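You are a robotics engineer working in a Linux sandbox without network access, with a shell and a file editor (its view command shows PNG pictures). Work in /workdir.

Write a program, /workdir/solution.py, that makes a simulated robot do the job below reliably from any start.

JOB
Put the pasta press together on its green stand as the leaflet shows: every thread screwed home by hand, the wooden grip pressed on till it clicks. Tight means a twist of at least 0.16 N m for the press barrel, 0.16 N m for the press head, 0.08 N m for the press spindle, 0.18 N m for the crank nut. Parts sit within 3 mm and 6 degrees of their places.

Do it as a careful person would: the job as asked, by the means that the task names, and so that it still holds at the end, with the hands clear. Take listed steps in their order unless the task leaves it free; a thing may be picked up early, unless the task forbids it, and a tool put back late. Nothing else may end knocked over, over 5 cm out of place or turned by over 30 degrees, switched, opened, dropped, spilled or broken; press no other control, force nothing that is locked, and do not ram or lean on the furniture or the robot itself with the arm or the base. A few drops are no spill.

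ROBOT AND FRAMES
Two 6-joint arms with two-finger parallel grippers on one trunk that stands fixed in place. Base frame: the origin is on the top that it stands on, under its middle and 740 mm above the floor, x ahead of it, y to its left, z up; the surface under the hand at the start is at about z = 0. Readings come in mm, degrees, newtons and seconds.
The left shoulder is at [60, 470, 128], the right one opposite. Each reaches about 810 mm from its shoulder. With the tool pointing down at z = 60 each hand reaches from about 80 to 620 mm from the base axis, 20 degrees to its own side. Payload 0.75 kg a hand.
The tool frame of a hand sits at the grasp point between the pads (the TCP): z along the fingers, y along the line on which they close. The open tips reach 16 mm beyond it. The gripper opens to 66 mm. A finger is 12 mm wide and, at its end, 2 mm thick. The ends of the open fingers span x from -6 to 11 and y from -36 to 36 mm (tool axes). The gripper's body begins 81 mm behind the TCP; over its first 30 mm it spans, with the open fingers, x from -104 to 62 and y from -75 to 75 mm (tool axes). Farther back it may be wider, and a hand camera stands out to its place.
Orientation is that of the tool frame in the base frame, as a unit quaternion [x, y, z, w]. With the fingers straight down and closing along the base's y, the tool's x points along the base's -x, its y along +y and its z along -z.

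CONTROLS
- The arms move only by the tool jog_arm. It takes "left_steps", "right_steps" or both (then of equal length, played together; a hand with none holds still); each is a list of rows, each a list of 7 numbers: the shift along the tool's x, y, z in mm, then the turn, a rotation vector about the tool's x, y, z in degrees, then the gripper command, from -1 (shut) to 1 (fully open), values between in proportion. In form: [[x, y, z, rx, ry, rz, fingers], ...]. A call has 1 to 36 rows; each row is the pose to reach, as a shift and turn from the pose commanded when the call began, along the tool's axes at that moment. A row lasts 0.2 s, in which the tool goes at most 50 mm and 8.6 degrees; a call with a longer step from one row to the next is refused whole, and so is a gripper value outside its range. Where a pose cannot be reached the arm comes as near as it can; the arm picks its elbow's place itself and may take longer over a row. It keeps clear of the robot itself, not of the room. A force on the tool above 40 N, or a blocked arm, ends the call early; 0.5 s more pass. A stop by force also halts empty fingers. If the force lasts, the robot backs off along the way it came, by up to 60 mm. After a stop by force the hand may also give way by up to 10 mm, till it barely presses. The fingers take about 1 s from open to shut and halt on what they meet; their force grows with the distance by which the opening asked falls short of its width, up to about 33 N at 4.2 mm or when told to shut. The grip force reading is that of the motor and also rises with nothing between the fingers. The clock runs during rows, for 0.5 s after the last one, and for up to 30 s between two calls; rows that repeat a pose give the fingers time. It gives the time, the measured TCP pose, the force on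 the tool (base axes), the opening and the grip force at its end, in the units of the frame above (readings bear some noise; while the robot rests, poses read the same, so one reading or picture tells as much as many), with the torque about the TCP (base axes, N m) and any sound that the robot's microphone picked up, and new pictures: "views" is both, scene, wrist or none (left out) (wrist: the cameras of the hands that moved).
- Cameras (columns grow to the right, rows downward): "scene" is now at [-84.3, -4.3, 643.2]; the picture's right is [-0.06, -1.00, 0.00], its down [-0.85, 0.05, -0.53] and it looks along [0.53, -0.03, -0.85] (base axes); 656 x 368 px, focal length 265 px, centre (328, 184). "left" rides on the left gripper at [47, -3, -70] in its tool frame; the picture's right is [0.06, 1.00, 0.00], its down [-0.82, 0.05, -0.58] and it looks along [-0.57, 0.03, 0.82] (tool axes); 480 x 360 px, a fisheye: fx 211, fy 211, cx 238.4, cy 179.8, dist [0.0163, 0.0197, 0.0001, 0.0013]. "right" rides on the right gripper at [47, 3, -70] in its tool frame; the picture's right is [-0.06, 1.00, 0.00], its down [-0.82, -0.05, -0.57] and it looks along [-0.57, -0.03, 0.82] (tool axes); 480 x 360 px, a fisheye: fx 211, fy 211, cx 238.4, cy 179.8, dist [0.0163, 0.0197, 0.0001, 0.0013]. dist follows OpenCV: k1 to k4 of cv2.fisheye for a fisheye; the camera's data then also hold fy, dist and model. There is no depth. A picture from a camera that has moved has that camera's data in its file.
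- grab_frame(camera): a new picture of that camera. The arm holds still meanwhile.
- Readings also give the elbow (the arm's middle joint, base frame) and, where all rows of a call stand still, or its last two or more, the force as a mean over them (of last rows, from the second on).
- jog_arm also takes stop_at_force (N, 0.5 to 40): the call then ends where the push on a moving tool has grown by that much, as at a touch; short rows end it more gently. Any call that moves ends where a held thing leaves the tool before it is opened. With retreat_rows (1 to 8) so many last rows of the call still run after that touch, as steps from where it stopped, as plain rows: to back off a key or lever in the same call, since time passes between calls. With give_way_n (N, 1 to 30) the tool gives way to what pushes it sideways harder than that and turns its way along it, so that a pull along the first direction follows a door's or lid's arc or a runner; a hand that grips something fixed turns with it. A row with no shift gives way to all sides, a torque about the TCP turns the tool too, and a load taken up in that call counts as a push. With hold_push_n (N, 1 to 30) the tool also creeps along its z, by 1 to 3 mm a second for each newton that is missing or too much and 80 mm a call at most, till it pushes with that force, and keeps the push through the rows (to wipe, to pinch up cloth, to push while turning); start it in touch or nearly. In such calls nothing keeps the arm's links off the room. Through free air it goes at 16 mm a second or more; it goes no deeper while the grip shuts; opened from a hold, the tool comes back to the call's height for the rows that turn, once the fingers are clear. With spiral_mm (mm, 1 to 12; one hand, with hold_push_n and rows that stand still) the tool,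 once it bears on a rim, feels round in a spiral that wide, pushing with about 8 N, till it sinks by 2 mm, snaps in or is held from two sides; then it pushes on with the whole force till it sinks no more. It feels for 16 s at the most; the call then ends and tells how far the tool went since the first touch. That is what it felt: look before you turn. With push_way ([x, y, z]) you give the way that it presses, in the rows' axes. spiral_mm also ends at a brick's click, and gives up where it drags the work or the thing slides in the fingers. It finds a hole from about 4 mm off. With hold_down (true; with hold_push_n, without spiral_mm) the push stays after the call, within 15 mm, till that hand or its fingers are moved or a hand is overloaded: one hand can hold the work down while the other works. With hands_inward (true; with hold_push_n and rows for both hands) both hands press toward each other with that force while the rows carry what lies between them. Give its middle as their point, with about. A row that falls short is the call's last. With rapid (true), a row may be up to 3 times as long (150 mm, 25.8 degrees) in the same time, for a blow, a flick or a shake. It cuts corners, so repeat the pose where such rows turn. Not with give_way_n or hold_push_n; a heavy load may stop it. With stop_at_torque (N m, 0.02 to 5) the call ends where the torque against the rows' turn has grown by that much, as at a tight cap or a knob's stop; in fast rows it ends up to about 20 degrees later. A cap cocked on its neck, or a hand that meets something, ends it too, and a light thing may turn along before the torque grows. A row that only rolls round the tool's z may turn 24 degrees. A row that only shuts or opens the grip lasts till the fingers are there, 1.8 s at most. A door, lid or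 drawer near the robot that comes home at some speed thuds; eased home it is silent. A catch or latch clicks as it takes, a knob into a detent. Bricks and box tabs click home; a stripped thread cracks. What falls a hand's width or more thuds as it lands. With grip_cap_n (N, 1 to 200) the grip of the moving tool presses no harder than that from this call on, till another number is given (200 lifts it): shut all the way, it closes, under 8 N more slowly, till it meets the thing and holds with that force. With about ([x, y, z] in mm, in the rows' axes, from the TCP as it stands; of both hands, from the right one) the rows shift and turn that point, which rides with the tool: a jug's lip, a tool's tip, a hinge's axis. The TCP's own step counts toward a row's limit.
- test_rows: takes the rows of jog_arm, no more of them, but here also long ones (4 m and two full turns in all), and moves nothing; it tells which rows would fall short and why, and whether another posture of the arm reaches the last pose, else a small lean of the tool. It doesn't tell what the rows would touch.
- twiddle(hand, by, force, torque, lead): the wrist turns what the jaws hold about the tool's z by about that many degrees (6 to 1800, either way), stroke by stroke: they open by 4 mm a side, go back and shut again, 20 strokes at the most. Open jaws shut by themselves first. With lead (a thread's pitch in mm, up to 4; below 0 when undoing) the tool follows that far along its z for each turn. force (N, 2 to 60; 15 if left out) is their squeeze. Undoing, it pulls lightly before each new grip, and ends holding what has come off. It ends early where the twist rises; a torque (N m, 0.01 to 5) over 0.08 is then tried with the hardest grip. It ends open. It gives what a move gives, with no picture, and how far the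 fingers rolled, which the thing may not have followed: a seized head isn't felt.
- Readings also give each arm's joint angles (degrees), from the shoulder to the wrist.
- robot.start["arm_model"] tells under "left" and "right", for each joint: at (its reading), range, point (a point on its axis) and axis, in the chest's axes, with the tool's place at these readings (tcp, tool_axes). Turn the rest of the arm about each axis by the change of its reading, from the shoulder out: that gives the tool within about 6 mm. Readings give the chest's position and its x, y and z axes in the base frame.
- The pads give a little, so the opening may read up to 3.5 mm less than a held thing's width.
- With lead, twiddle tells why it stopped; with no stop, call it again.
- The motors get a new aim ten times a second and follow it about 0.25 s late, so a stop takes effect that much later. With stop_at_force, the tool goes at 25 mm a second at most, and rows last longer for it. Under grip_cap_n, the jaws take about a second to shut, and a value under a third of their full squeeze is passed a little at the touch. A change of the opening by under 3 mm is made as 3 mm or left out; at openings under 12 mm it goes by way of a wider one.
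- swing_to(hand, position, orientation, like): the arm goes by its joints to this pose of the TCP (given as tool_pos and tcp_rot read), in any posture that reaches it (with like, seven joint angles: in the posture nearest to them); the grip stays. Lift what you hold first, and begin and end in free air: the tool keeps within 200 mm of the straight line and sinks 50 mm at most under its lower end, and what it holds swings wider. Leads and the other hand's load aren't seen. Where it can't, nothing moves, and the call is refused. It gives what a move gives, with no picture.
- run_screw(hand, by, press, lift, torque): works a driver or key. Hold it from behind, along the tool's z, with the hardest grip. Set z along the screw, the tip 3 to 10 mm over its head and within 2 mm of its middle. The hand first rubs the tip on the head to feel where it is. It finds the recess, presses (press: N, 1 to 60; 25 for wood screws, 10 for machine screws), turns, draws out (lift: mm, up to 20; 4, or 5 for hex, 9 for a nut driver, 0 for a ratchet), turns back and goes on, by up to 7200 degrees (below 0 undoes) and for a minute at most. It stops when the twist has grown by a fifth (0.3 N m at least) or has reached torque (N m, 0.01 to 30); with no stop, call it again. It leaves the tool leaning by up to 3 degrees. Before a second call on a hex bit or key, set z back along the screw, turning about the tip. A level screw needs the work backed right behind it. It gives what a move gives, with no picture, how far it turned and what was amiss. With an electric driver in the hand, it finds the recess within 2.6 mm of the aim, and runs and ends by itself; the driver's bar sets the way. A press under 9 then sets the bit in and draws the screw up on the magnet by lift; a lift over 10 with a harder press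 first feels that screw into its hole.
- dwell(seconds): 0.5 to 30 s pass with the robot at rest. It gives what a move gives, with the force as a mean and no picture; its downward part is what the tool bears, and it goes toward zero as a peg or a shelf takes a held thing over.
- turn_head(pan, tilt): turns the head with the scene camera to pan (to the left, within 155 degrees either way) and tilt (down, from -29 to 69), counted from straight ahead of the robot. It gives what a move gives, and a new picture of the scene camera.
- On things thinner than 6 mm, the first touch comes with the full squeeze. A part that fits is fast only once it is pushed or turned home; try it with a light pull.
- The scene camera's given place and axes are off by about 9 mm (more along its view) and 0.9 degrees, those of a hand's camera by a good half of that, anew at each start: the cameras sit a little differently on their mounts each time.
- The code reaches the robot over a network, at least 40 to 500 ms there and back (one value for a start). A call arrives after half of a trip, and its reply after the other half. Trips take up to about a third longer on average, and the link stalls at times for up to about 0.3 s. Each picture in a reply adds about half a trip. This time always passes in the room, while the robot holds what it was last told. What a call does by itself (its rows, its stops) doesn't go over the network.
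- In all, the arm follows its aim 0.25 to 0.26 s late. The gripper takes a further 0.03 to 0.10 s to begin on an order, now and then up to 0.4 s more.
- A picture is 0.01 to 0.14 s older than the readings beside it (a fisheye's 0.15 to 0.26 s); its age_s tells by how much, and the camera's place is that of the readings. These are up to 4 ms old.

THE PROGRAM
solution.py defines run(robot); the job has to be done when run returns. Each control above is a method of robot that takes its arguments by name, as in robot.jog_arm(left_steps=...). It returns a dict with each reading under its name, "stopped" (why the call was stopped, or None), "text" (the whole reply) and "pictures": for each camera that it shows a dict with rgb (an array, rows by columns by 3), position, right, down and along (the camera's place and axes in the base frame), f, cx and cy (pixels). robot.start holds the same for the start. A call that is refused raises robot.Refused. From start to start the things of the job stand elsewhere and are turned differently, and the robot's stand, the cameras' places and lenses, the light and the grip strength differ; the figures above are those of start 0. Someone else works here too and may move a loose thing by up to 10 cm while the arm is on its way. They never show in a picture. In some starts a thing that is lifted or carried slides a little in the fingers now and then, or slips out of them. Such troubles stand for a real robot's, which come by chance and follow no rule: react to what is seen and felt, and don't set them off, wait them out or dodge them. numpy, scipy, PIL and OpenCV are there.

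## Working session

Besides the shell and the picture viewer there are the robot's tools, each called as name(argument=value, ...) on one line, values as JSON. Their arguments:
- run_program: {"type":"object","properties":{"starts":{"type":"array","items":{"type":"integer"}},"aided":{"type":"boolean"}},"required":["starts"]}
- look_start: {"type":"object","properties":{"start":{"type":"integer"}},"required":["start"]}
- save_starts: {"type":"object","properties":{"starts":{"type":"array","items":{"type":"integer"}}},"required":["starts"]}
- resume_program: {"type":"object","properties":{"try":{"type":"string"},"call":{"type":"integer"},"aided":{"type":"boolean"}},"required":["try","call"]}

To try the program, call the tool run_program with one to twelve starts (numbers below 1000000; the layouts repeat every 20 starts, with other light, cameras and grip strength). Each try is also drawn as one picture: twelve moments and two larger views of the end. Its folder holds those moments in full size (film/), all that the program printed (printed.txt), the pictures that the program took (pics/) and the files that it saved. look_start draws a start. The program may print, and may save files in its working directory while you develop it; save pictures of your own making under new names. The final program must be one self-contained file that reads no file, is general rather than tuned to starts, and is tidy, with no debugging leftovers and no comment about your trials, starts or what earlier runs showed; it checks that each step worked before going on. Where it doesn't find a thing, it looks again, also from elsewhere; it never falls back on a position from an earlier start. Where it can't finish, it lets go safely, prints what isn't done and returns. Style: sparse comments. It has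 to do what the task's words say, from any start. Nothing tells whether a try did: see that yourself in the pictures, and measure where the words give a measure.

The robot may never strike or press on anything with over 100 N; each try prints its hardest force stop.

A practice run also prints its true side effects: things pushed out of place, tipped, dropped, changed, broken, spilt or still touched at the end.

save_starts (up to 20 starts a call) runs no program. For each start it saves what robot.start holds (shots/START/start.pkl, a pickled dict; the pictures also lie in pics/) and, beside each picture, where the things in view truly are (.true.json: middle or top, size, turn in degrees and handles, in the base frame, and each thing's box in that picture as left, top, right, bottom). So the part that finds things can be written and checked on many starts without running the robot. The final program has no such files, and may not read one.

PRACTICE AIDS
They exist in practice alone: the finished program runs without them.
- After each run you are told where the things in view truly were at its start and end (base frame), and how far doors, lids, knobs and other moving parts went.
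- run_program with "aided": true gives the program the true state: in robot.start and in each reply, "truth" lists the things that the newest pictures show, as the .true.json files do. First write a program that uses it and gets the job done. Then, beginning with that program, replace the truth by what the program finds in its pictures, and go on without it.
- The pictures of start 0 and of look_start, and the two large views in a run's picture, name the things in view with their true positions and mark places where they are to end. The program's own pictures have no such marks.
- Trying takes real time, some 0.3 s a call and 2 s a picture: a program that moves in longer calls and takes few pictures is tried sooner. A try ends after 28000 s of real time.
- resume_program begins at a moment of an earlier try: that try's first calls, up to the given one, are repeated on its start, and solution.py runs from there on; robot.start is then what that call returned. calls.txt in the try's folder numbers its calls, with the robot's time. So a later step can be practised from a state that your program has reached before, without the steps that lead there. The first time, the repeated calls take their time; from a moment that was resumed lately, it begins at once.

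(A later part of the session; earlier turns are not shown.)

View /workdir/v/a.png

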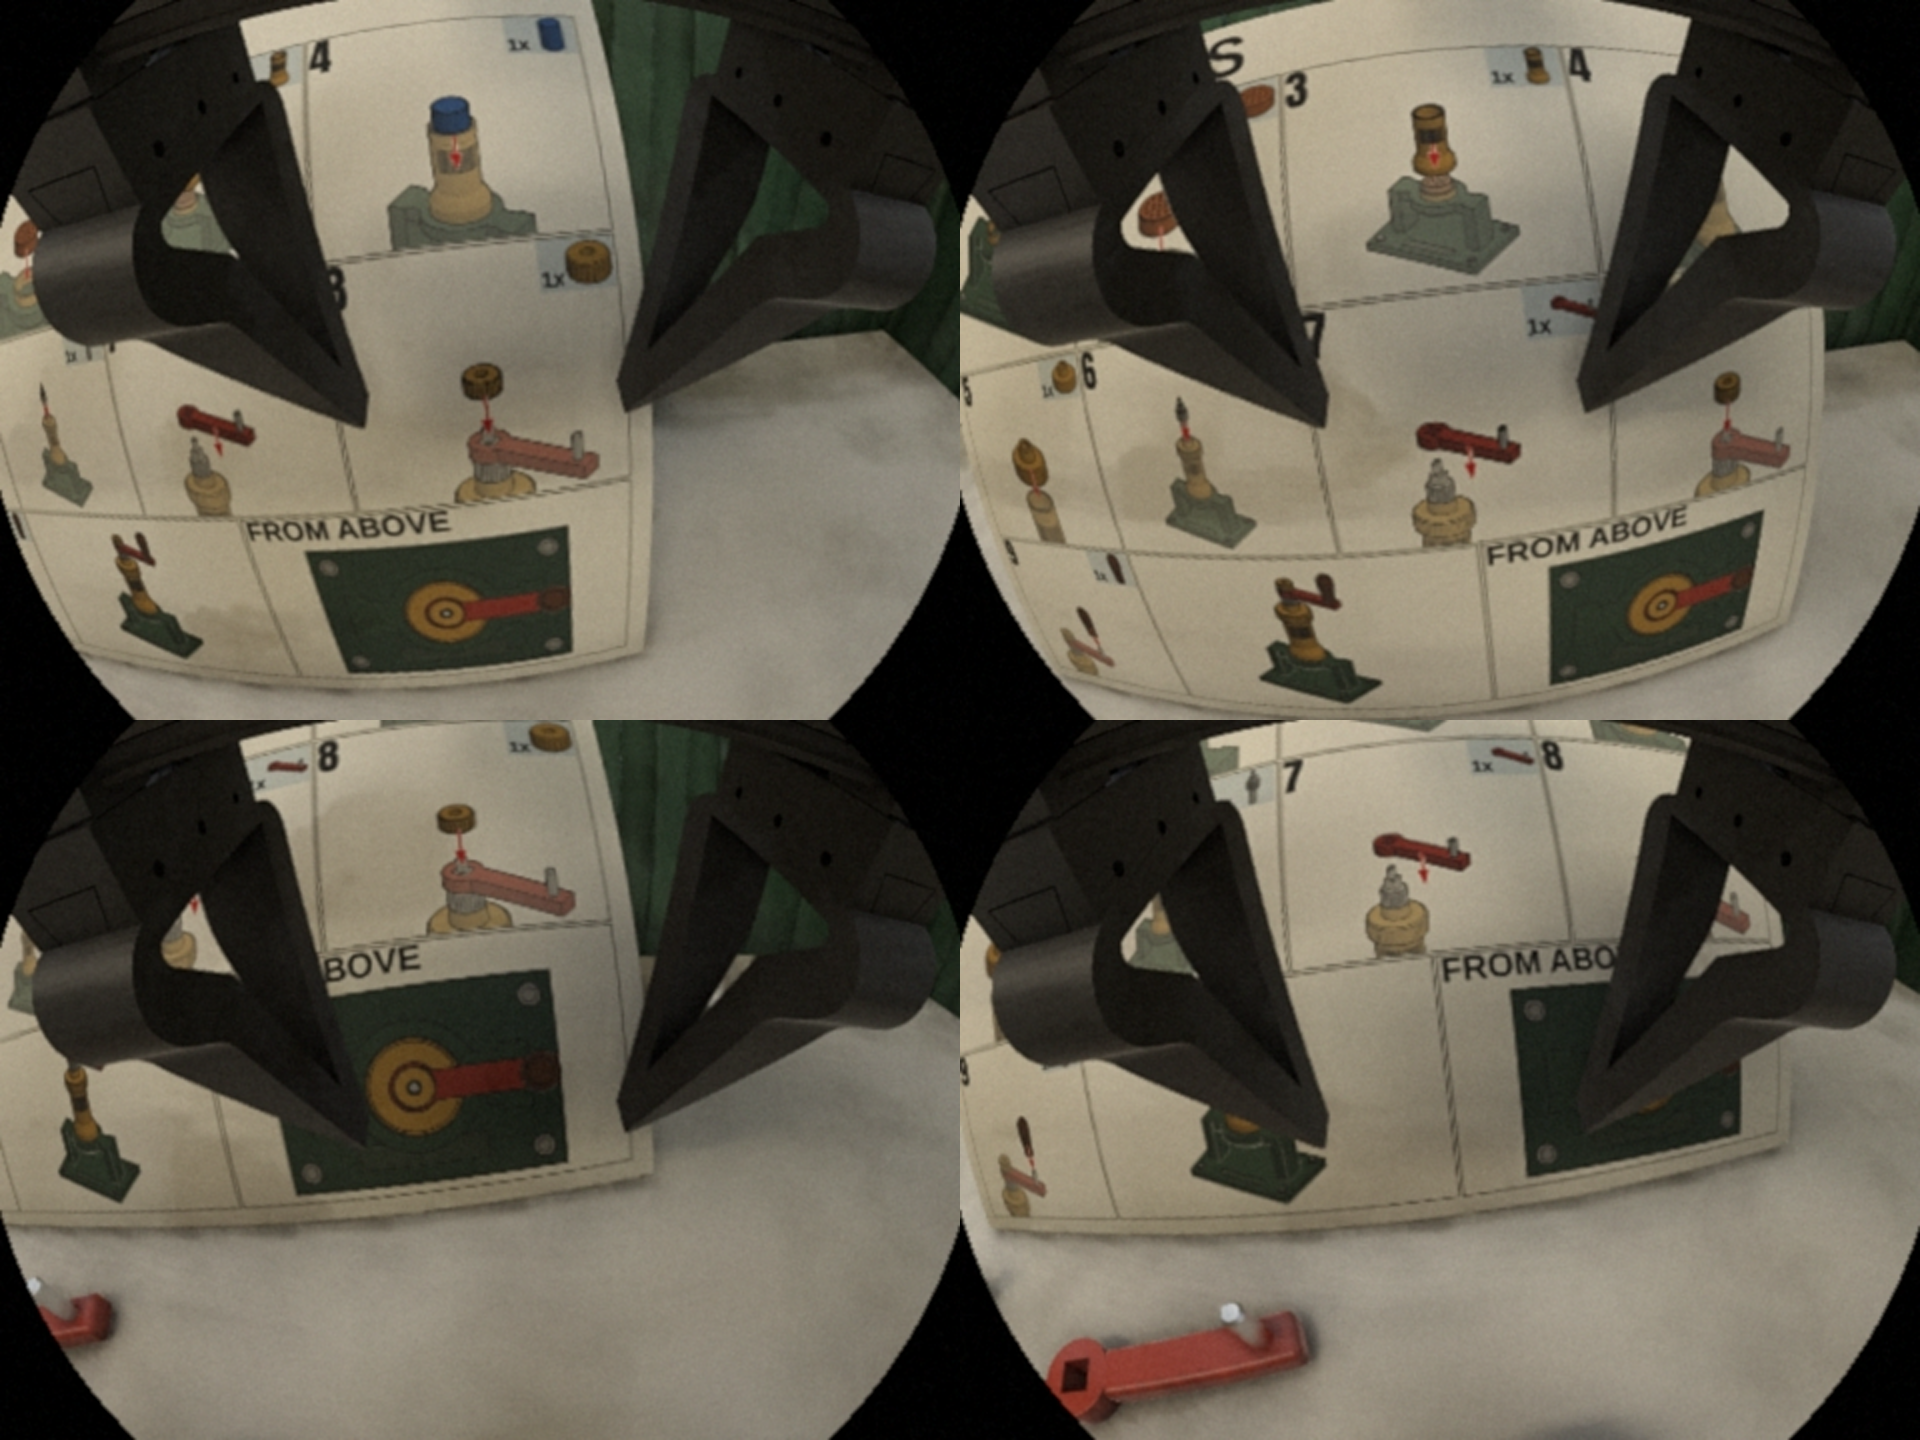

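```bash
mkdir -p /workdir/dev; cd /workdir
cat > dev/kin.py <<'EOF'
import numpy as np
from scipy.spatial.transform import Rotation as Rot

UPPER, FORE, HAND, BEND = 305.94, 300.0, 199.75, np.radians(11.31)
SIDE = {'left': 1.0, 'right': -1.0}
LOW = np.radians([-175, -104, 2, -175, -105, -175])
HIGH = np.radians([175, 70, 178, 175, 126, 175])

def rx(a):
    c, s = np.cos(a), np.sin(a)
    return np.array([[1, 0, 0], [0, c, -s], [0, s, c]])
def ry(a):
    c, s = np.cos(a), np.sin(a)
    return np.array([[c, 0, s], [0, 1, 0], [-s, 0, c]])
def rz(a):
    c, s = np.cos(a), np.sin(a)
    return np.array([[c, -s, 0], [s, c, 0], [0, 0, 1]])
def shoulder(hand):
    return np.array([60.0, 470.0 * SIDE[hand], 128.0])
def fk(hand, q, full=False):
    m = -SIDE[hand]
    R1 = rz(m * q[0])
    s = shoulder(hand)
    e = s + R1 @ ry(q[1] + BEND)[:, 2] * UPPER
    R3 = R1 @ ry(q[1] + q[2])
    w = e + R3[:, 2] * FORE
    R4 = R3 @ rz(m * q[3])
    R = R4 @ ry(q[4]) @ rz(m * q[5])
    p = w + R[:, 2] * HAND
    if full:
        return p, R, np.array([s, s, e, e, w, w]), np.array([[0, 0, m], R1[:, 1], R1[:, 1], m * R3[:, 2], R4[:, 1], m * R[:, 2]])
    return p, R
def ik(hand, p, R, flip=False):
    m = -SIDE[hand]
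    d = p - R[:, 2] * HAND - shoulder(hand)
    r, L = np.hypot(d[0], d[1]), np.linalg.norm(d)
    c = (L * L - UPPER ** 2 - FORE ** 2) / (2 * UPPER * FORE)
    if abs(c) > 1:
        return None
    b = np.arccos(c)
    a = np.arctan2(r, d[2]) - np.arctan2(FORE * np.sin(b), UPPER + FORE * c)
    az = np.arctan2(d[1], d[0])
    M = (rz(az) @ ry(a + b)).T @ R
    s = -1 if flip else 1
    return np.array([m * az, a - BEND, b + BEND, m * np.arctan2(s * M[1, 2], s * M[0, 2]), s * np.arccos(np.clip(M[2, 2], -1, 1)),
                     m * np.arctan2(s * M[2, 1], -s * M[2, 0])])
def down(yaw=0, tilt=0):
    return rz(np.radians(yaw)) @ ry(np.radians(180 - tilt))
def joints(r, hand):
    return np.radians(np.array(r[hand + '_joint angles'])[[0, 1, 3, 4, 5, 6]])
def pose(r, hand):
    return np.array(r[hand + '_tool_pos']), Rot.from_quat(r[hand + '_tcp_rot']).as_matrix()

class Cam:
    def __init__(self, pic):
        self.rgb = pic['rgb']
        self.p = np.array(pic['position'], float)
        self.R = Rot.from_matrix(np.array([pic['right'], pic['down'], pic['along']], float).T).as_matrix()
        self.f = np.array([pic['f'], pic.get('fy', pic['f'])])
        self.c = np.array([pic['cx'], pic['cy']])
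        self.k = np.array(pic['dist']) if pic.get('model') == 'fisheye' else None
    def project(self, X):
        v = (np.asarray(X, float) - self.p) @ self.R
        if self.k is None:
            return v[..., :2] / v[..., 2:] * self.f + self.c
        r = np.maximum(np.hypot(v[..., 0], v[..., 1]), 1e-9)
        t = np.arctan2(r, v[..., 2]); t2 = t * t; k = self.k
        return v[..., :2] * (t * (1 + t2 * (k[0] + t2 * (k[1] + t2 * (k[2] + t2 * k[3])))) / r)[..., None] * self.f + self.c
    def ray(self, uv):
        m = (np.asarray(uv, float) - self.c) / self.f
        if self.k is None:
            v = np.concatenate([m, np.ones_like(m[..., :1])], -1)
            v /= np.linalg.norm(v, axis=-1, keepdims=True)
        else:
            d = np.maximum(np.hypot(m[..., 0], m[..., 1]), 1e-9); t = d.copy(); k = self.k
            for _ in range(8):
                t2 = t * t
                t = t - (t * (1 + t2 * (k[0] + t2 * (k[1] + t2 * (k[2] + t2 * k[3])))) - d) / (1 + t2 * (3 * k[0] + t2 * (5 * k[1] + t2 * (7 * k[2] + 9 * t2 * k[3]))))
            v = np.concatenate([m * (np.sin(t) / d)[..., None], np.cos(t)[..., None]], -1)
        return v @ self.R.T
    def hit(self, uv, z):
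        v = self.ray(uv)
        return self.p + v * ((z - self.p[2]) / v[..., 2:])
EOF
cat > dev/logger.py <<'EOF'
import pickle
class Log:
    def __init__(self, robot):
        self._r = robot; self.start = robot.start; self.Refused = robot.Refused
        self._f = open('log.pkl', 'wb'); self.n = 0; self.tag = ''
        self._put('start', {}, robot.start)
    def _put(self, name, kw, r):
        pickle.dump((name, kw, r, self.tag), self._f); self._f.flush()
    def __getattr__(self, name):
        def call(**kw):
            try:
                r = getattr(self._r, name)(**kw)
            except self._r.Refused as e:
                self._put(name, kw, {'refused': str(e)}); raise
            self.n += 1
            self._put(name, kw, r)
            return r
        return call
def load(d):
    import glob
    if isinstance(d, int): d = sorted(glob.glob(f'/workdir/runs/{d:03d}_*'))[0]
    out = []
    with open(d + '/log.pkl', 'rb') as f:
        while True:
            try: out.append(pickle.load(f))
            except EOFError: return out
EOF
cat > dev/t1.py <<'EOF'
import sys; sys.path.insert(0,'/workdir/dev')
from kin import *
import pickle, cv2
np.set_printoptions(precision=2,suppress=True,linewidth=160)
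for s in range(20):
    d=pickle.load(open(f'/workdir/shots/{s}/start.pkl','rb'))
    if s<2:
      for h in SIDE:
        p,R=fk(h,joints(d,h)); p2,R2=pose(d,h)
        c=Cam(d['pictures'][h])
        print(p-p2,np.degrees(Rot.from_matrix(R.T@R2).as_rotvec()),np.degrees(ik(h,p2,R2)-joints(d,h)), R.T@(c.p-p2), (R.T@c.R).T.ravel())
    c=Cam(d['pictures']['scene'])
    if c.p[2]>1000: continue
    im=c.rgb.astype(int)
    # plate bolts/ring: rough centre of the green stand
    g=((im[...,1]>im[...,0]+4)&(im.sum(2)<330)).astype(np.uint8)
    yy,xx=np.mgrid[:368,:656]; W=c.hit(np.stack([xx,yy],-1),20)
    g&=(W[...,0]>200)&(W[...,0]<480)&(abs(W[...,1])<300)
    g=cv2.morphologyEx(g,cv2.MORPH_CLOSE,np.ones((5,5)))
    n,l,st,ce=cv2.connectedComponentsWithStats(g); i=1+np.argmax(st[1:,4])
    P=W[l==i]
    print(s,np.percentile(P[:,:2],[1,50,99],axis=0).T.ravel(), d['pictures']['left']['dist'],d['pictures']['left']['cx'],d['pictures']['right']['f'])
EOF
python3 dev/t1.py
```

```text
[ 0.22 -0.51 -0.17] [0.07 0.08 0.04] [-0.05 -0.15  0.19  0.11 -0.06 -0.07] [ 47.89  -1.89 -69.53] [ 0.06  1.    0.   -0.82  0.05 -0.58 -0.57  0.03  0.82]
[ 0.42  0.54 -0.31] [-0.   -0.12 -0.03] [ 0.04 -0.19  0.19 -0.09 -0.08  0.  ] [ 46.71   1.3  -70.85] [-0.06  1.   -0.   -0.82 -0.05 -0.58 -0.57 -0.03  0.82]
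0 [286.34 338.74 413.28 -89.93  -7.09  73.27] [0.02 0.02 0.   0.  ] 238.4 211.0
[ 0.23 -0.46  0.04] [ 0.01 -0.11  0.04] [ 0.02 -0.17  0.23 -0.08 -0.15 -0.03] [ 46.38  -3.19 -69.68] [ 0.06  1.   -0.   -0.82  0.05 -0.58 -0.57  0.04  0.82]
[ 0.8   0.3  -0.42] [ 0.02 -0.04  0.01] [ 0.08 -0.19  0.22 -0.05 -0.04  0.07] [ 48.15   3.49 -70.33] [-0.06  1.    0.   -0.82 -0.05 -0.58 -0.57 -0.03  0.82]
2 [ 288.77  344.58  421.67 -103.65  -20.93   62.92] [0.02 0.02 0.   0.  ] 238.4 211.0
3 [269.02 327.05 403.03 -50.28  34.32 117.64] [0.02 0.02 0.   0.  ] 238.4 211.0
4 [233.21 273.84 325.65  70.69 145.64 232.11] [0.02 0.02 0.   0.  ] 238.4 211.0
5 [ 231.83  285.35  362.44 -101.8   -17.8    65.99] [0.02 0.02 0.   0.  ] 238.4 211.0
6 [273.96 318.01 368.71 -49.64  29.13 113.12] [0.02 0.02 0.   0.  ] 238.4 211.0
7 [206.64 309.5  385.03 -84.2  -10.84  74.26] [0.02 0.02 0.   0.  ] 238.4 211.0
9 [239.65 294.09 364.61  -9.52  71.42 155.87] [0.02 0.02 0.   0.  ] 238.4 211.0
10 [257.81 317.5  395.13   2.19  81.   166.9 ] [0.02 0.02 0.   0.  ] 238.4 211.0
11 [254.28 309.11 381.2  -62.2   20.02 103.7 ] [0.02 0.02 0.   0.  ] 238.4 211.0
12 [228.08 279.91 352.17 -18.15  61.61 147.61] [0.02 0.02 0.   0.  ] 238.4 211.0
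13 [240.53 291.12 362.75 -88.41  -3.94  74.46] [0.02 0.02 0.   0.  ] 238.4 211.0
14 [224.69 275.61 348.6  -54.38  23.85 106.74] [0.02 0.02 0.   0.  ] 238.4 211.0
16 [227.57 281.56 353.89 -98.22 -13.79  69.44] [0.02 0.02 0.   0.  ] 238.4 211.0
17 [233.18 288.69 365.87 -48.68  33.66 120.42] [0.02 0.02 0.   0.  ] 238.4 211.0
18 [293.59 345.86 418.97 -98.47 -19.8   62.92] [0.02 0.02 0.   0.  ] 238.4 211.0
19 [287.98 341.98 414.98 -98.31 -18.13  63.87] [0.02 0.02 0.   0.  ] 238.4 211.0
```

```bash
cd /workdir; cat > solution.py <<'EOF'
import sys; sys.path.insert(0, '/workdir/dev')
from kin import *
from logger import Log

def run(robot):
    robot = Log(robot)
    T = {t['name']: t for t in robot.start['truth']}
    def go(hand, p, R):
        q = ik(hand, np.array(p, float), R)
        if q is None:
            print('no ik', robot.tag); return False
        try:
            robot.swing_to(hand=hand, position=[float(x) for x in p], orientation=[float(x) for x in Rot.from_matrix(R).as_quat()],
                           like=[float(x) for x in np.insert(np.degrees(q), 2, 0)])
            return True
        except robot.Refused as e:
            print('refused', robot.tag, e)
    def view(hand, name, X, dist, elev, daz=0, off=15):
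        robot.tag = f'{name} e{elev} a{daz}'
        X = np.array(X, float)
        d = X - shoulder(hand)
        az = np.degrees(np.arctan2(d[1], d[0])) + daz
        R = down(az, 90 - elev + off - 35)
        v = rz(np.radians(az)) @ np.array([np.cos(np.radians(elev)), 0, -np.sin(np.radians(elev))])
        p = X - v * dist - R @ [47, 0, -70] + [0, 0, 10]
        go(hand, p + [0, 0, 90], R)
        if go(hand, p, R):
            robot.dwell(seconds=0.5)
            robot.grab_frame(camera=hand)
        go(hand, p + [0, 0, 90], R)
    C = lambda n: T[n]['centre']
    go('right', [250, -380, 250], down(30))
    view('left', 'barrel', C('press barrel'), 135, 90)
    view('left', 'barrel', C('press barrel'), 135, 90, 55)
    view('left', 'barrel', C('press barrel'), 150, 30, 66)
    view('left', 'spindle', C('press spindle'), 110, 90, 0)
    view('left', 'spindle', C('press spindle'), 110, 90, -70)
    view('left', 'die', C('spaghetti die'), 110, 80)
    view('left', 'die', C('spaghetti die'), 120, 25)
    view('left', 'piston', C('blue piston'), 130, 20)
    view('left', 'stand', [335, -8, 60], 130, 90)
    view('left', 'stand', [335, -8, 60], 130, 50)
    go('left', [250, 380, 250], down(-30))
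    view('right', 'stand', [335, -8, 60], 150, 15)
    view('right', 'stand', [335, -8, 40], 200, 35, -55)
    view('right', 'head', C('press head'), 120, 85)
    view('right', 'head', C('press head'), 120, 25, -25)
    view('right', 'grip', C('wooden crank grip'), 110, 90, 25)
    view('right', 'grip', C('wooden crank grip'), 110, 30, -65)
    view('right', 'nut', C('crank nut'), 105, 80)
    view('right', 'nut', C('crank nut'), 110, 28)
    view('right', 'holder', C('spindle holder'), 130, 80)
    view('right', 'crank', C('press crank'), 125, 90, -30)
EOF
cat > dev/sheet.py <<'EOF'
import sys; sys.path.insert(0,'/workdir/dev')
from logger import load
import cv2, numpy as np
def sheet(ims, cols, path='/workdir/v/a.png'):
    h=max(i.shape[0] for i in ims); w=max(i.shape[1] for i in ims)
    ims=[np.pad(i,((0,h-i.shape[0]),(0,w-i.shape[1]),(0,0))) for i in ims]
    while len(ims)%cols: ims.append(ims[0]*0)
    cv2.imwrite(path,np.vstack([np.hstack(ims[i:i+cols]) for i in range(0,len(ims),cols)])[:,:,::-1])
def label(im,t):
    im=np.ascontiguousarray(im); cv2.putText(im,str(t),(4,16),0,0.5,(255,0,255),1,cv2.LINE_AA); return im
if __name__=='__main__':
    import argparse
    a=argparse.ArgumentParser(); a.add_argument('run',type=int); a.add_argument('-r',default='1:9999'); a.add_argument('-c',default='0,0,480,360')
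    a.add_argument('-s',type=float,default=1); a.add_argument('-n',type=int,default=4); a.add_argument('-t',default=''); a.add_argument('-i',default=''); a.add_argument('-cam',default='')
    a=a.parse_args(); lo,hi=map(int,a.r.split(':')); x0,y0,x1,y1=map(int,a.c.split(',')); ims=[]
    for i,(n,kw,r,tag) in enumerate(load(a.run)):
        if lo<=i<=hi and a.t in tag and (not a.i or str(i) in a.i.split(',')):
            for c,p in (r.get('pictures') or {}).items():
                if a.cam and c!=a.cam: continue
                im=cv2.resize(p['rgb'][y0:y1,x0:x1][::-1,::-1],None,fx=a.s,fy=a.s,interpolation=cv2.INTER_CUBIC)
                ims.append(label(im,f'{i} {c[0]} {tag}'))
    print(len(ims)); sheet(ims,a.n)
EOF
```

```text
(no output)
```

run_program(starts=[0], aided=true)

```text
start 0: the program ran to its end; ended at 121 s after 85 calls; force stops 1, the hardest at 46 N; side effects: none; picture: runs/005_start0/film.png
truly, at the start (base frame, mm): spaghetti die middle [434.0, 326.0, 8.0], turned 26.0 degrees; blue piston middle [279.0, 239.0, 31.0], turned -145.0 degrees; press crank middle [485.0, -53.0, 17.0], turned -72.0 degrees; press barrel middle [202.0, 147.0, 27.0], turned 4.0 degrees; press head middle [200.0, -122.0, 17.0], turned 103.0 degrees; press spindle middle [467.0, 89.0, 13.0], turned -24.0 degrees; crank nut middle [429.0, -314.0, 7.0], turned 126.0 degrees; wooden crank grip middle [187.0, -266.0, 12.0], turned 170.0 degrees; spindle holder middle [420.0, -170.0, 16.0], turned -90.0 degrees; pasta press leaflet middle [641.0, -103.0, 133.0], turned -88.0 degrees
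truly, at the end (base frame, mm): spaghetti die middle [434.0, 326.0, 8.0], turned 26.0 degrees; blue piston middle [279.0, 239.0, 31.0], turned -145.0 degrees; press crank middle [485.0, -53.0, 17.0], turned -72.0 degrees; press barrel middle [202.0, 147.0, 27.0], turned 4.0 degrees; press head middle [200.0, -122.0, 17.0], turned 103.0 degrees; press spindle middle [467.0, 89.0, 13.0], turned -24.0 degrees; crank nut middle [429.0, -314.0, 7.0], turned 126.0 degrees; wooden crank grip middle [187.0, -266.0, 12.0], turned 170.0 degrees; spindle holder middle [420.0, -170.0, 16.0], turned -90.0 degrees; pasta press leaflet middle [641.0, -103.0, 133.0], turned -88.0 degrees
no ik spindle e90 a0
no ik spindle e90 a0
no ik spindle e90 a0
no ik spindle e90 a-70
no ik spindle e90 a-70
no ik stand e90 a0
no ik stand e90 a0
no ik stand e90 a0
no ik crank e90 a-30
no ik crank e90 a-30
no ik crank e90 a-30
```

```bash
cd /workdir; python3 dev/sheet.py 5 -c 130,20,350,220 -s 1.8 -n 5
```

```text
17
```

View /workdir/v/a.png

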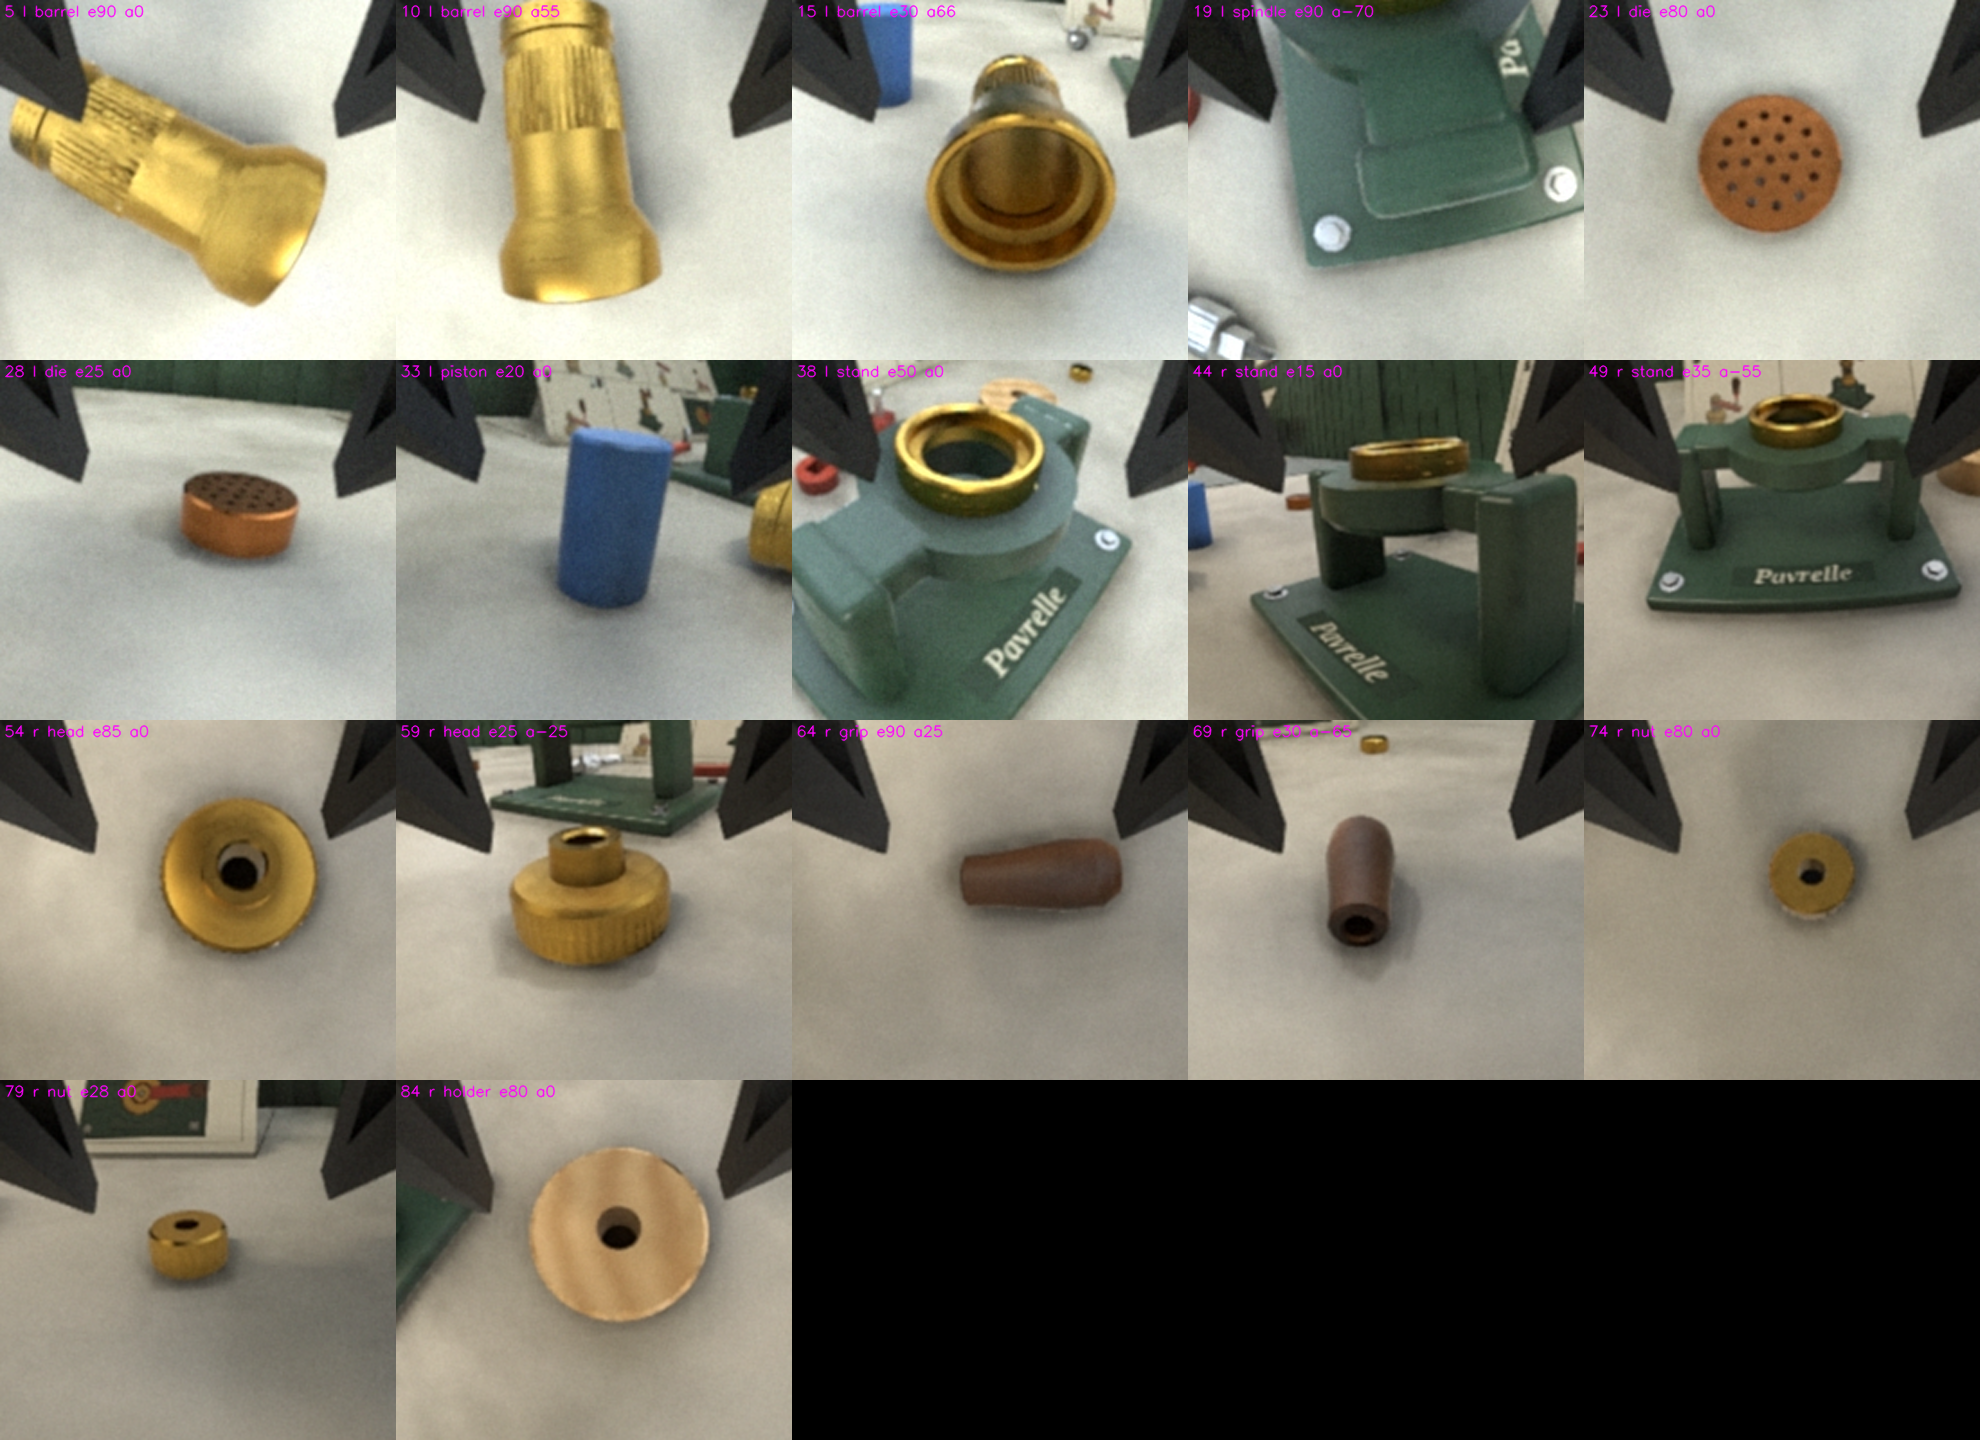

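View /workdir/runs/005_start0/film.png

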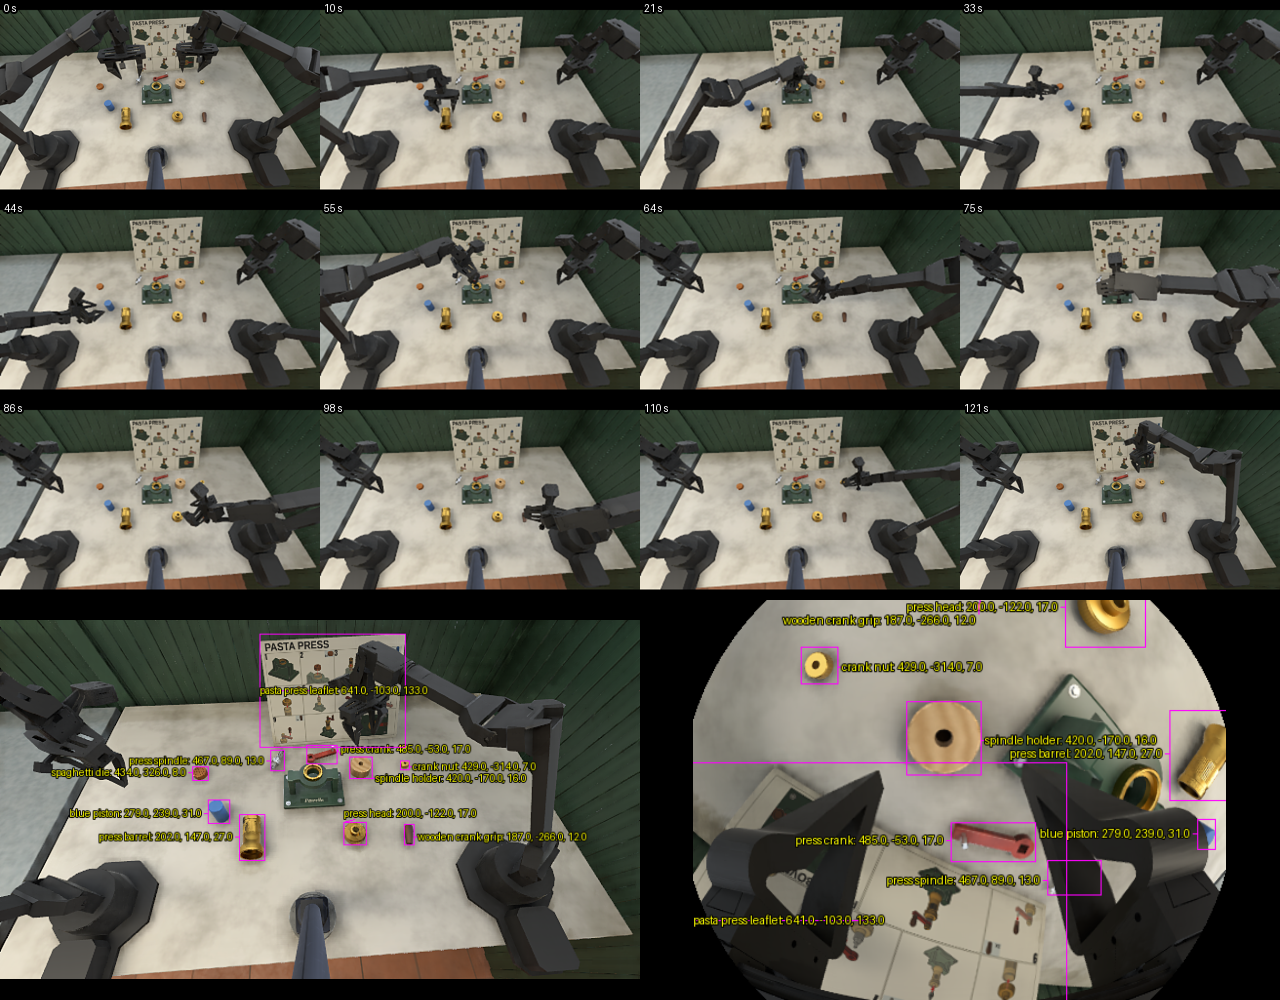

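```bash
cd /workdir
cat > dev/arm0.py <<'EOF'
from kin import *
class Arm:
    def __init__(self, robot, hand):
        self.robot, self.hand, self.grip = robot, hand, 1.0
        self.r = robot.start
        self.p, self.R = pose(self.r, hand)
    def swing(self, p, R):
        q = ik(self.hand, np.array(p, float), R)
        self.r = self.robot.swing_to(hand=self.hand, position=[float(x) for x in p], orientation=[float(x) for x in Rot.from_matrix(R).as_quat()],
                           like=[float(x) for x in np.insert(np.degrees(q), 2, 0)])
        self.p, self.R = np.array(p, float), R
    def rows(self, poses, **kw):
        for i in range(0, len(poses), 36):
            part = poses[i:i + 36]
            rows = [[float(x) for x in (*(self.R.T @ (p - self.p)), *np.degrees(Rot.from_matrix(self.R.T @ R).as_rotvec()), self.grip)] for p, R in part]
            self.robot.extra = dict(hand=self.hand, cmd=part[-1])
            self.r = self.robot.jog_arm(**{self.hand + '_steps': rows}, **kw)
            self.p, self.R = part[-1]
            if self.r['stopped']:
                print('stopped', self.robot.tag, self.r['stopped']); break
        return self.r
    def line(self, p, R=None, step=30, turn=7, hold=0, **kw):
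        p = np.array(p, float); R = self.R if R is None else R
        w = Rot.from_matrix(self.R.T @ R).as_rotvec()
        n = int(max(np.linalg.norm(p - self.p) / step, np.degrees(np.linalg.norm(w)) / turn)) + 1
        return self.rows([(self.p + (p - self.p) * t, self.R @ Rot.from_rotvec(w * t).as_matrix()) for t in np.arange(1, n + 1) / n] + [(p, R)] * hold, **kw)
    def joint(self, p, R, **kw):
        q0, q1 = ik(self.hand, self.p, self.R), ik(self.hand, np.array(p, float), R)
        n = 1
        while True:
            P = [fk(self.hand, q0 + (q1 - q0) * t) for t in np.arange(n + 1) / n]
            if all(np.linalg.norm(a[0] - b[0]) < 35 and np.degrees(Rot.from_matrix(a[1].T @ b[1]).magnitude()) < 8 for a, b in zip(P, P[1:])): break
            n += 1
        return self.rows(P[1:], **kw)
EOF
sed -i "s/self.n = 0; self.tag = ''/self.n = 0; self.tag = ''; self.extra = None/; s/pickle.dump((name, kw, r, self.tag), self._f)/pickle.dump((name, dict(kw, extra=self.extra), r, self.tag), self._f)/" dev/logger.py
cat > solution.py <<'EOF'
import sys; sys.path.insert(0, '/workdir/dev')
from arm0 import *
from logger import Log

def run(robot):
    robot = Log(robot)
    T = {t['name']: t for t in robot.start['truth']}
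    A = {h: Arm(robot, h) for h in SIDE}
    park = lambda h: (np.array([230, 400 * SIDE[h], 260.]), down(-20 * SIDE[h]))
    for h in SIDE:
        A[h].swing(*park(h))
    stand = np.array(T['spindle holder']['centre']) + [-90, 150, 0]
    rng = np.random.default_rng(1)
    def plan(hand, X, dist, elev, daz, off):
        d = X - shoulder(hand)
        az = np.degrees(np.arctan2(d[1], d[0])) + daz
        R = down(az, 90 - elev + off - 35)
        v = rz(np.radians(az)) @ np.array([np.cos(np.radians(elev)), 0, -np.sin(np.radians(elev))])
        p = X - v * dist - R @ [47, 0, -70] + [0, 0, 8]
        for dz in (0, max(0, 170 - p[2])):
            q = ik(hand, p + [0, 0, dz], R)
            if q is None or (q < LOW + 0.1).any() or (q > HIGH - 0.1).any() or q[2] < 0.45 or q[4] < 0.4: return None
        for l in ([0, 0, 0], [47, 0, -80], [62, 70, -100], [62, -70, -100], [-100, 0, -100]):
            w = p + R @ l
            if w[2] < 50 or (np.hypot(*(w - stand)[:2]) < 130 and w[2] < 135) or w[0] < 90 or w[0] - 0.55 * w[2] > 470: return None
        return p, R
    for h in SIDE:
        a = A[h]
        for g in (0.5, 0, -0.5, -1, 1):
            robot.tag = f'grip {g}'
            a.grip = g; a.line(a.p, hold=5); robot.grab_frame(camera=h)
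        jobs = [('stand', stand + [0, 0, 30], (170, 330), (25, 85))] * 26
        for n in ('press spindle', 'press crank', 'press barrel', 'wooden crank grip', 'press head'):
            X = np.array(T[n]['centre'])
            if (X[1] > 0) == (h == 'left'):
                jobs += [(n, X, (115, 150), (35, 90))] * 4
        for n, X, D, E in jobs:
            for _ in range(300):
                P = plan(h, X, rng.uniform(*D), rng.uniform(*E), rng.uniform(-110, 110), rng.uniform(5, 25))
                if P: break
            if not P: continue
            robot.tag = n
            up = lambda p: np.array([p[0], p[1], max(p[2], 170)])
            if a.p[2] < 170: a.line(up(a.p))
            a.joint(up(P[0]), P[1])
            a.line(P[0], hold=3)
            robot.grab_frame(camera=h)
        if a.p[2] < 170: a.line(up(a.p))
        a.joint(*park(h))
EOF
```

```text
(no output)
```

run_program(starts=[2,4,9], aided=true)

```text
start 2: the program ran to its end; ended at 407 s after 275 calls; force stops 0; side effects: none; picture: runs/006_start2/film.png
truly, at the start (base frame, mm): spaghetti die middle [334.0, -194.0, 8.0], turned 149.0 degrees; blue piston middle [387.0, 290.0, 31.0], turned -100.0 degrees; press crank middle [139.0, -44.0, 17.0], turned 32.0 degrees; press barrel middle [413.0, 133.0, 27.0], turned -166.0 degrees; press head middle [133.0, 230.0, 17.0], turned 157.0 degrees; press spindle middle [293.0, 156.0, 13.0], turned 58.0 degrees; crank nut middle [537.0, -203.0, 7.0], turned 82.0 degrees; wooden crank grip middle [115.0, -127.0, 12.0], turned -92.0 degrees; spindle holder middle [420.0, -170.0, 16.0], turned -90.0 degrees; pasta press leaflet middle [612.0, 80.0, 133.0], turned -83.0 degrees
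truly, at the end (base frame, mm): spaghetti die middle [334.0, -194.0, 8.0], turned 149.0 degrees; blue piston middle [387.0, 290.0, 31.0], turned -100.0 degrees; press crank middle [139.0, -44.0, 17.0], turned 32.0 degrees; press barrel middle [413.0, 133.0, 27.0], turned -166.0 degrees; press head middle [133.0, 230.0, 17.0], turned 157.0 degrees; press spindle middle [360.0, 211.0, 13.0], turned -47.0 degrees; crank nut middle [537.0, -203.0, 7.0], turned 82.0 degrees; wooden crank grip middle [115.0, -127.0, 12.0], turned -92.0 degrees; spindle holder middle [420.0, -170.0, 16.0], turned -90.0 degrees

start 4: the program ran to its end; ended at 364 s after 279 calls; force stops 0; side effects: none; picture: runs/006_start4/film.png
truly, at the start (base frame, mm): spaghetti die middle [281.0, -65.0, 8.0], turned 70.0 degrees; blue piston middle [148.0, 136.0, 31.0], turned -120.0 degrees; press crank middle [346.0, -197.0, 17.0], turned -12.0 degrees; press barrel middle [315.0, 345.0, 27.0], turned 86.0 degrees; press head middle [117.0, 55.0, 17.0], turned 171.0 degrees; press spindle middle [196.0, 215.0, 13.0], turned -17.0 degrees; crank nut middle [418.0, 196.0, 7.0], turned 63.0 degrees; wooden crank grip middle [376.0, -99.0, 12.0], turned 51.0 degrees; spindle holder middle [370.0, -20.0, 16.0], turned -90.0 degrees; pasta press leaflet middle [578.0, 143.0, 133.0], turned -89.0 degrees
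truly, at the end (base frame, mm): spaghetti die middle [281.0, -65.0, 8.0], turned 70.0 degrees; blue piston middle [148.0, 136.0, 31.0], turned -120.0 degrees; press crank middle [346.0, -197.0, 17.0], turned -12.0 degrees; press barrel middle [318.0, 345.0, 27.0], turned 33.0 degrees; press head middle [90.0, 110.0, 17.0], turned 179.0 degrees; press spindle middle [196.0, 215.0, 13.0], turned -17.0 degrees; crank nut middle [418.0, 196.0, 7.0], turned 63.0 degrees; wooden crank grip middle [376.0, -99.0, 12.0], turned 51.0 degrees

start 9: the program ran to its end; ended at 349 s after 271 calls; force stops 0; side effects: none; picture: runs/006_start9/film.png
truly, at the start (base frame, mm): spaghetti die middle [413.0, 121.0, 8.0], turned -66.0 degrees; blue piston middle [327.0, 252.0, 31.0], turned 19.0 degrees; press crank middle [224.0, -106.0, 17.0], turned -31.0 degrees; press barrel middle [398.0, 354.0, 27.0], turned -122.0 degrees; press head middle [180.0, 298.0, 17.0], turned -81.0 degrees; press spindle middle [146.0, 122.0, 13.0], turned -136.0 degrees; crank nut middle [288.0, -214.0, 7.0], turned 107.0 degrees; wooden crank grip middle [185.0, 32.0, 12.0], turned 124.0 degrees; spindle holder middle [370.0, -70.0, 16.0], turned -90.0 degrees; pasta press leaflet middle [582.0, 53.0, 133.0], turned -87.0 degrees
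truly, at the end (base frame, mm): spaghetti die middle [413.0, 121.0, 8.0], turned -66.0 degrees; blue piston middle [327.0, 252.0, 31.0], turned 19.0 degrees; press crank middle [224.0, -106.0, 17.0], turned -31.0 degrees; press barrel middle [382.0, 364.0, 27.0], turned 155.0 degrees; press head middle [180.0, 298.0, 17.0], turned -81.0 degrees; press spindle middle [146.0, 122.0, 13.0], turned -136.0 degrees; crank nut middle [288.0, -214.0, 7.0], turned 107.0 degrees; wooden crank grip middle [185.0, 32.0, 12.0], turned 124.0 degrees; spindle holder middle [370.0, -70.0, 16.0], turned -90.0 degrees
```

```bash
cd /workdir; cat > dev/t2.py <<'EOF'
import sys; sys.path.insert(0,'/workdir/dev')
from kin import *; from logger import load; from sheet import *
np.set_printoptions(precision=1,suppress=True,linewidth=160)
ims=[]
for d in ('006_start2','006_start4','006_start9'):
    L=load('/workdir/runs/'+d); last={}
    for i,(n,kw,r,tag) in enumerate(L):
        for t in r.get('truth') or []:
            c=(tuple(t['centre']),t['yaw'])
            if t['name'] in last and np.abs(np.subtract(c[0],last[t['name']][0])).max()>1: print(d,i,tag,t['name'],last[t['name']],c)
            last[t['name']]=c
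        if n=='grab_frame' and tag in('press spindle','press crank'):
            for h,p in r['pictures'].items():
                c=Cam(p); u=c.project(last[tag][0])
                ims.append(label(cv2.resize(cv2.getRectSubPix(c.rgb,(200,200),tuple(u)),None,fx=2,fy=2,interpolation=cv2.INTER_CUBIC),f'{d[-2:]} {i}'))
print(len(ims)); sheet(ims[:20],5)
EOF
python3 dev/t2.py
```

```text
006_start2 105 press spindle press spindle ((293.0, 156.0, 13.0), 58.0) ((360.0, 211.0, 13.0), -47.0)
006_start4 118 press barrel press barrel ((315.0, 345.0, 27.0), 86.0) ((317.0, 345.0, 27.0), 38.0)
006_start4 130 press head press head ((117.0, 55.0, 17.0), 171.0) ((90.0, 110.0, 17.0), 179.0)
006_start9 122 press barrel press barrel ((398.0, 354.0, 27.0), -122.0) ((383.0, 363.0, 27.0), 155.0)
24
```

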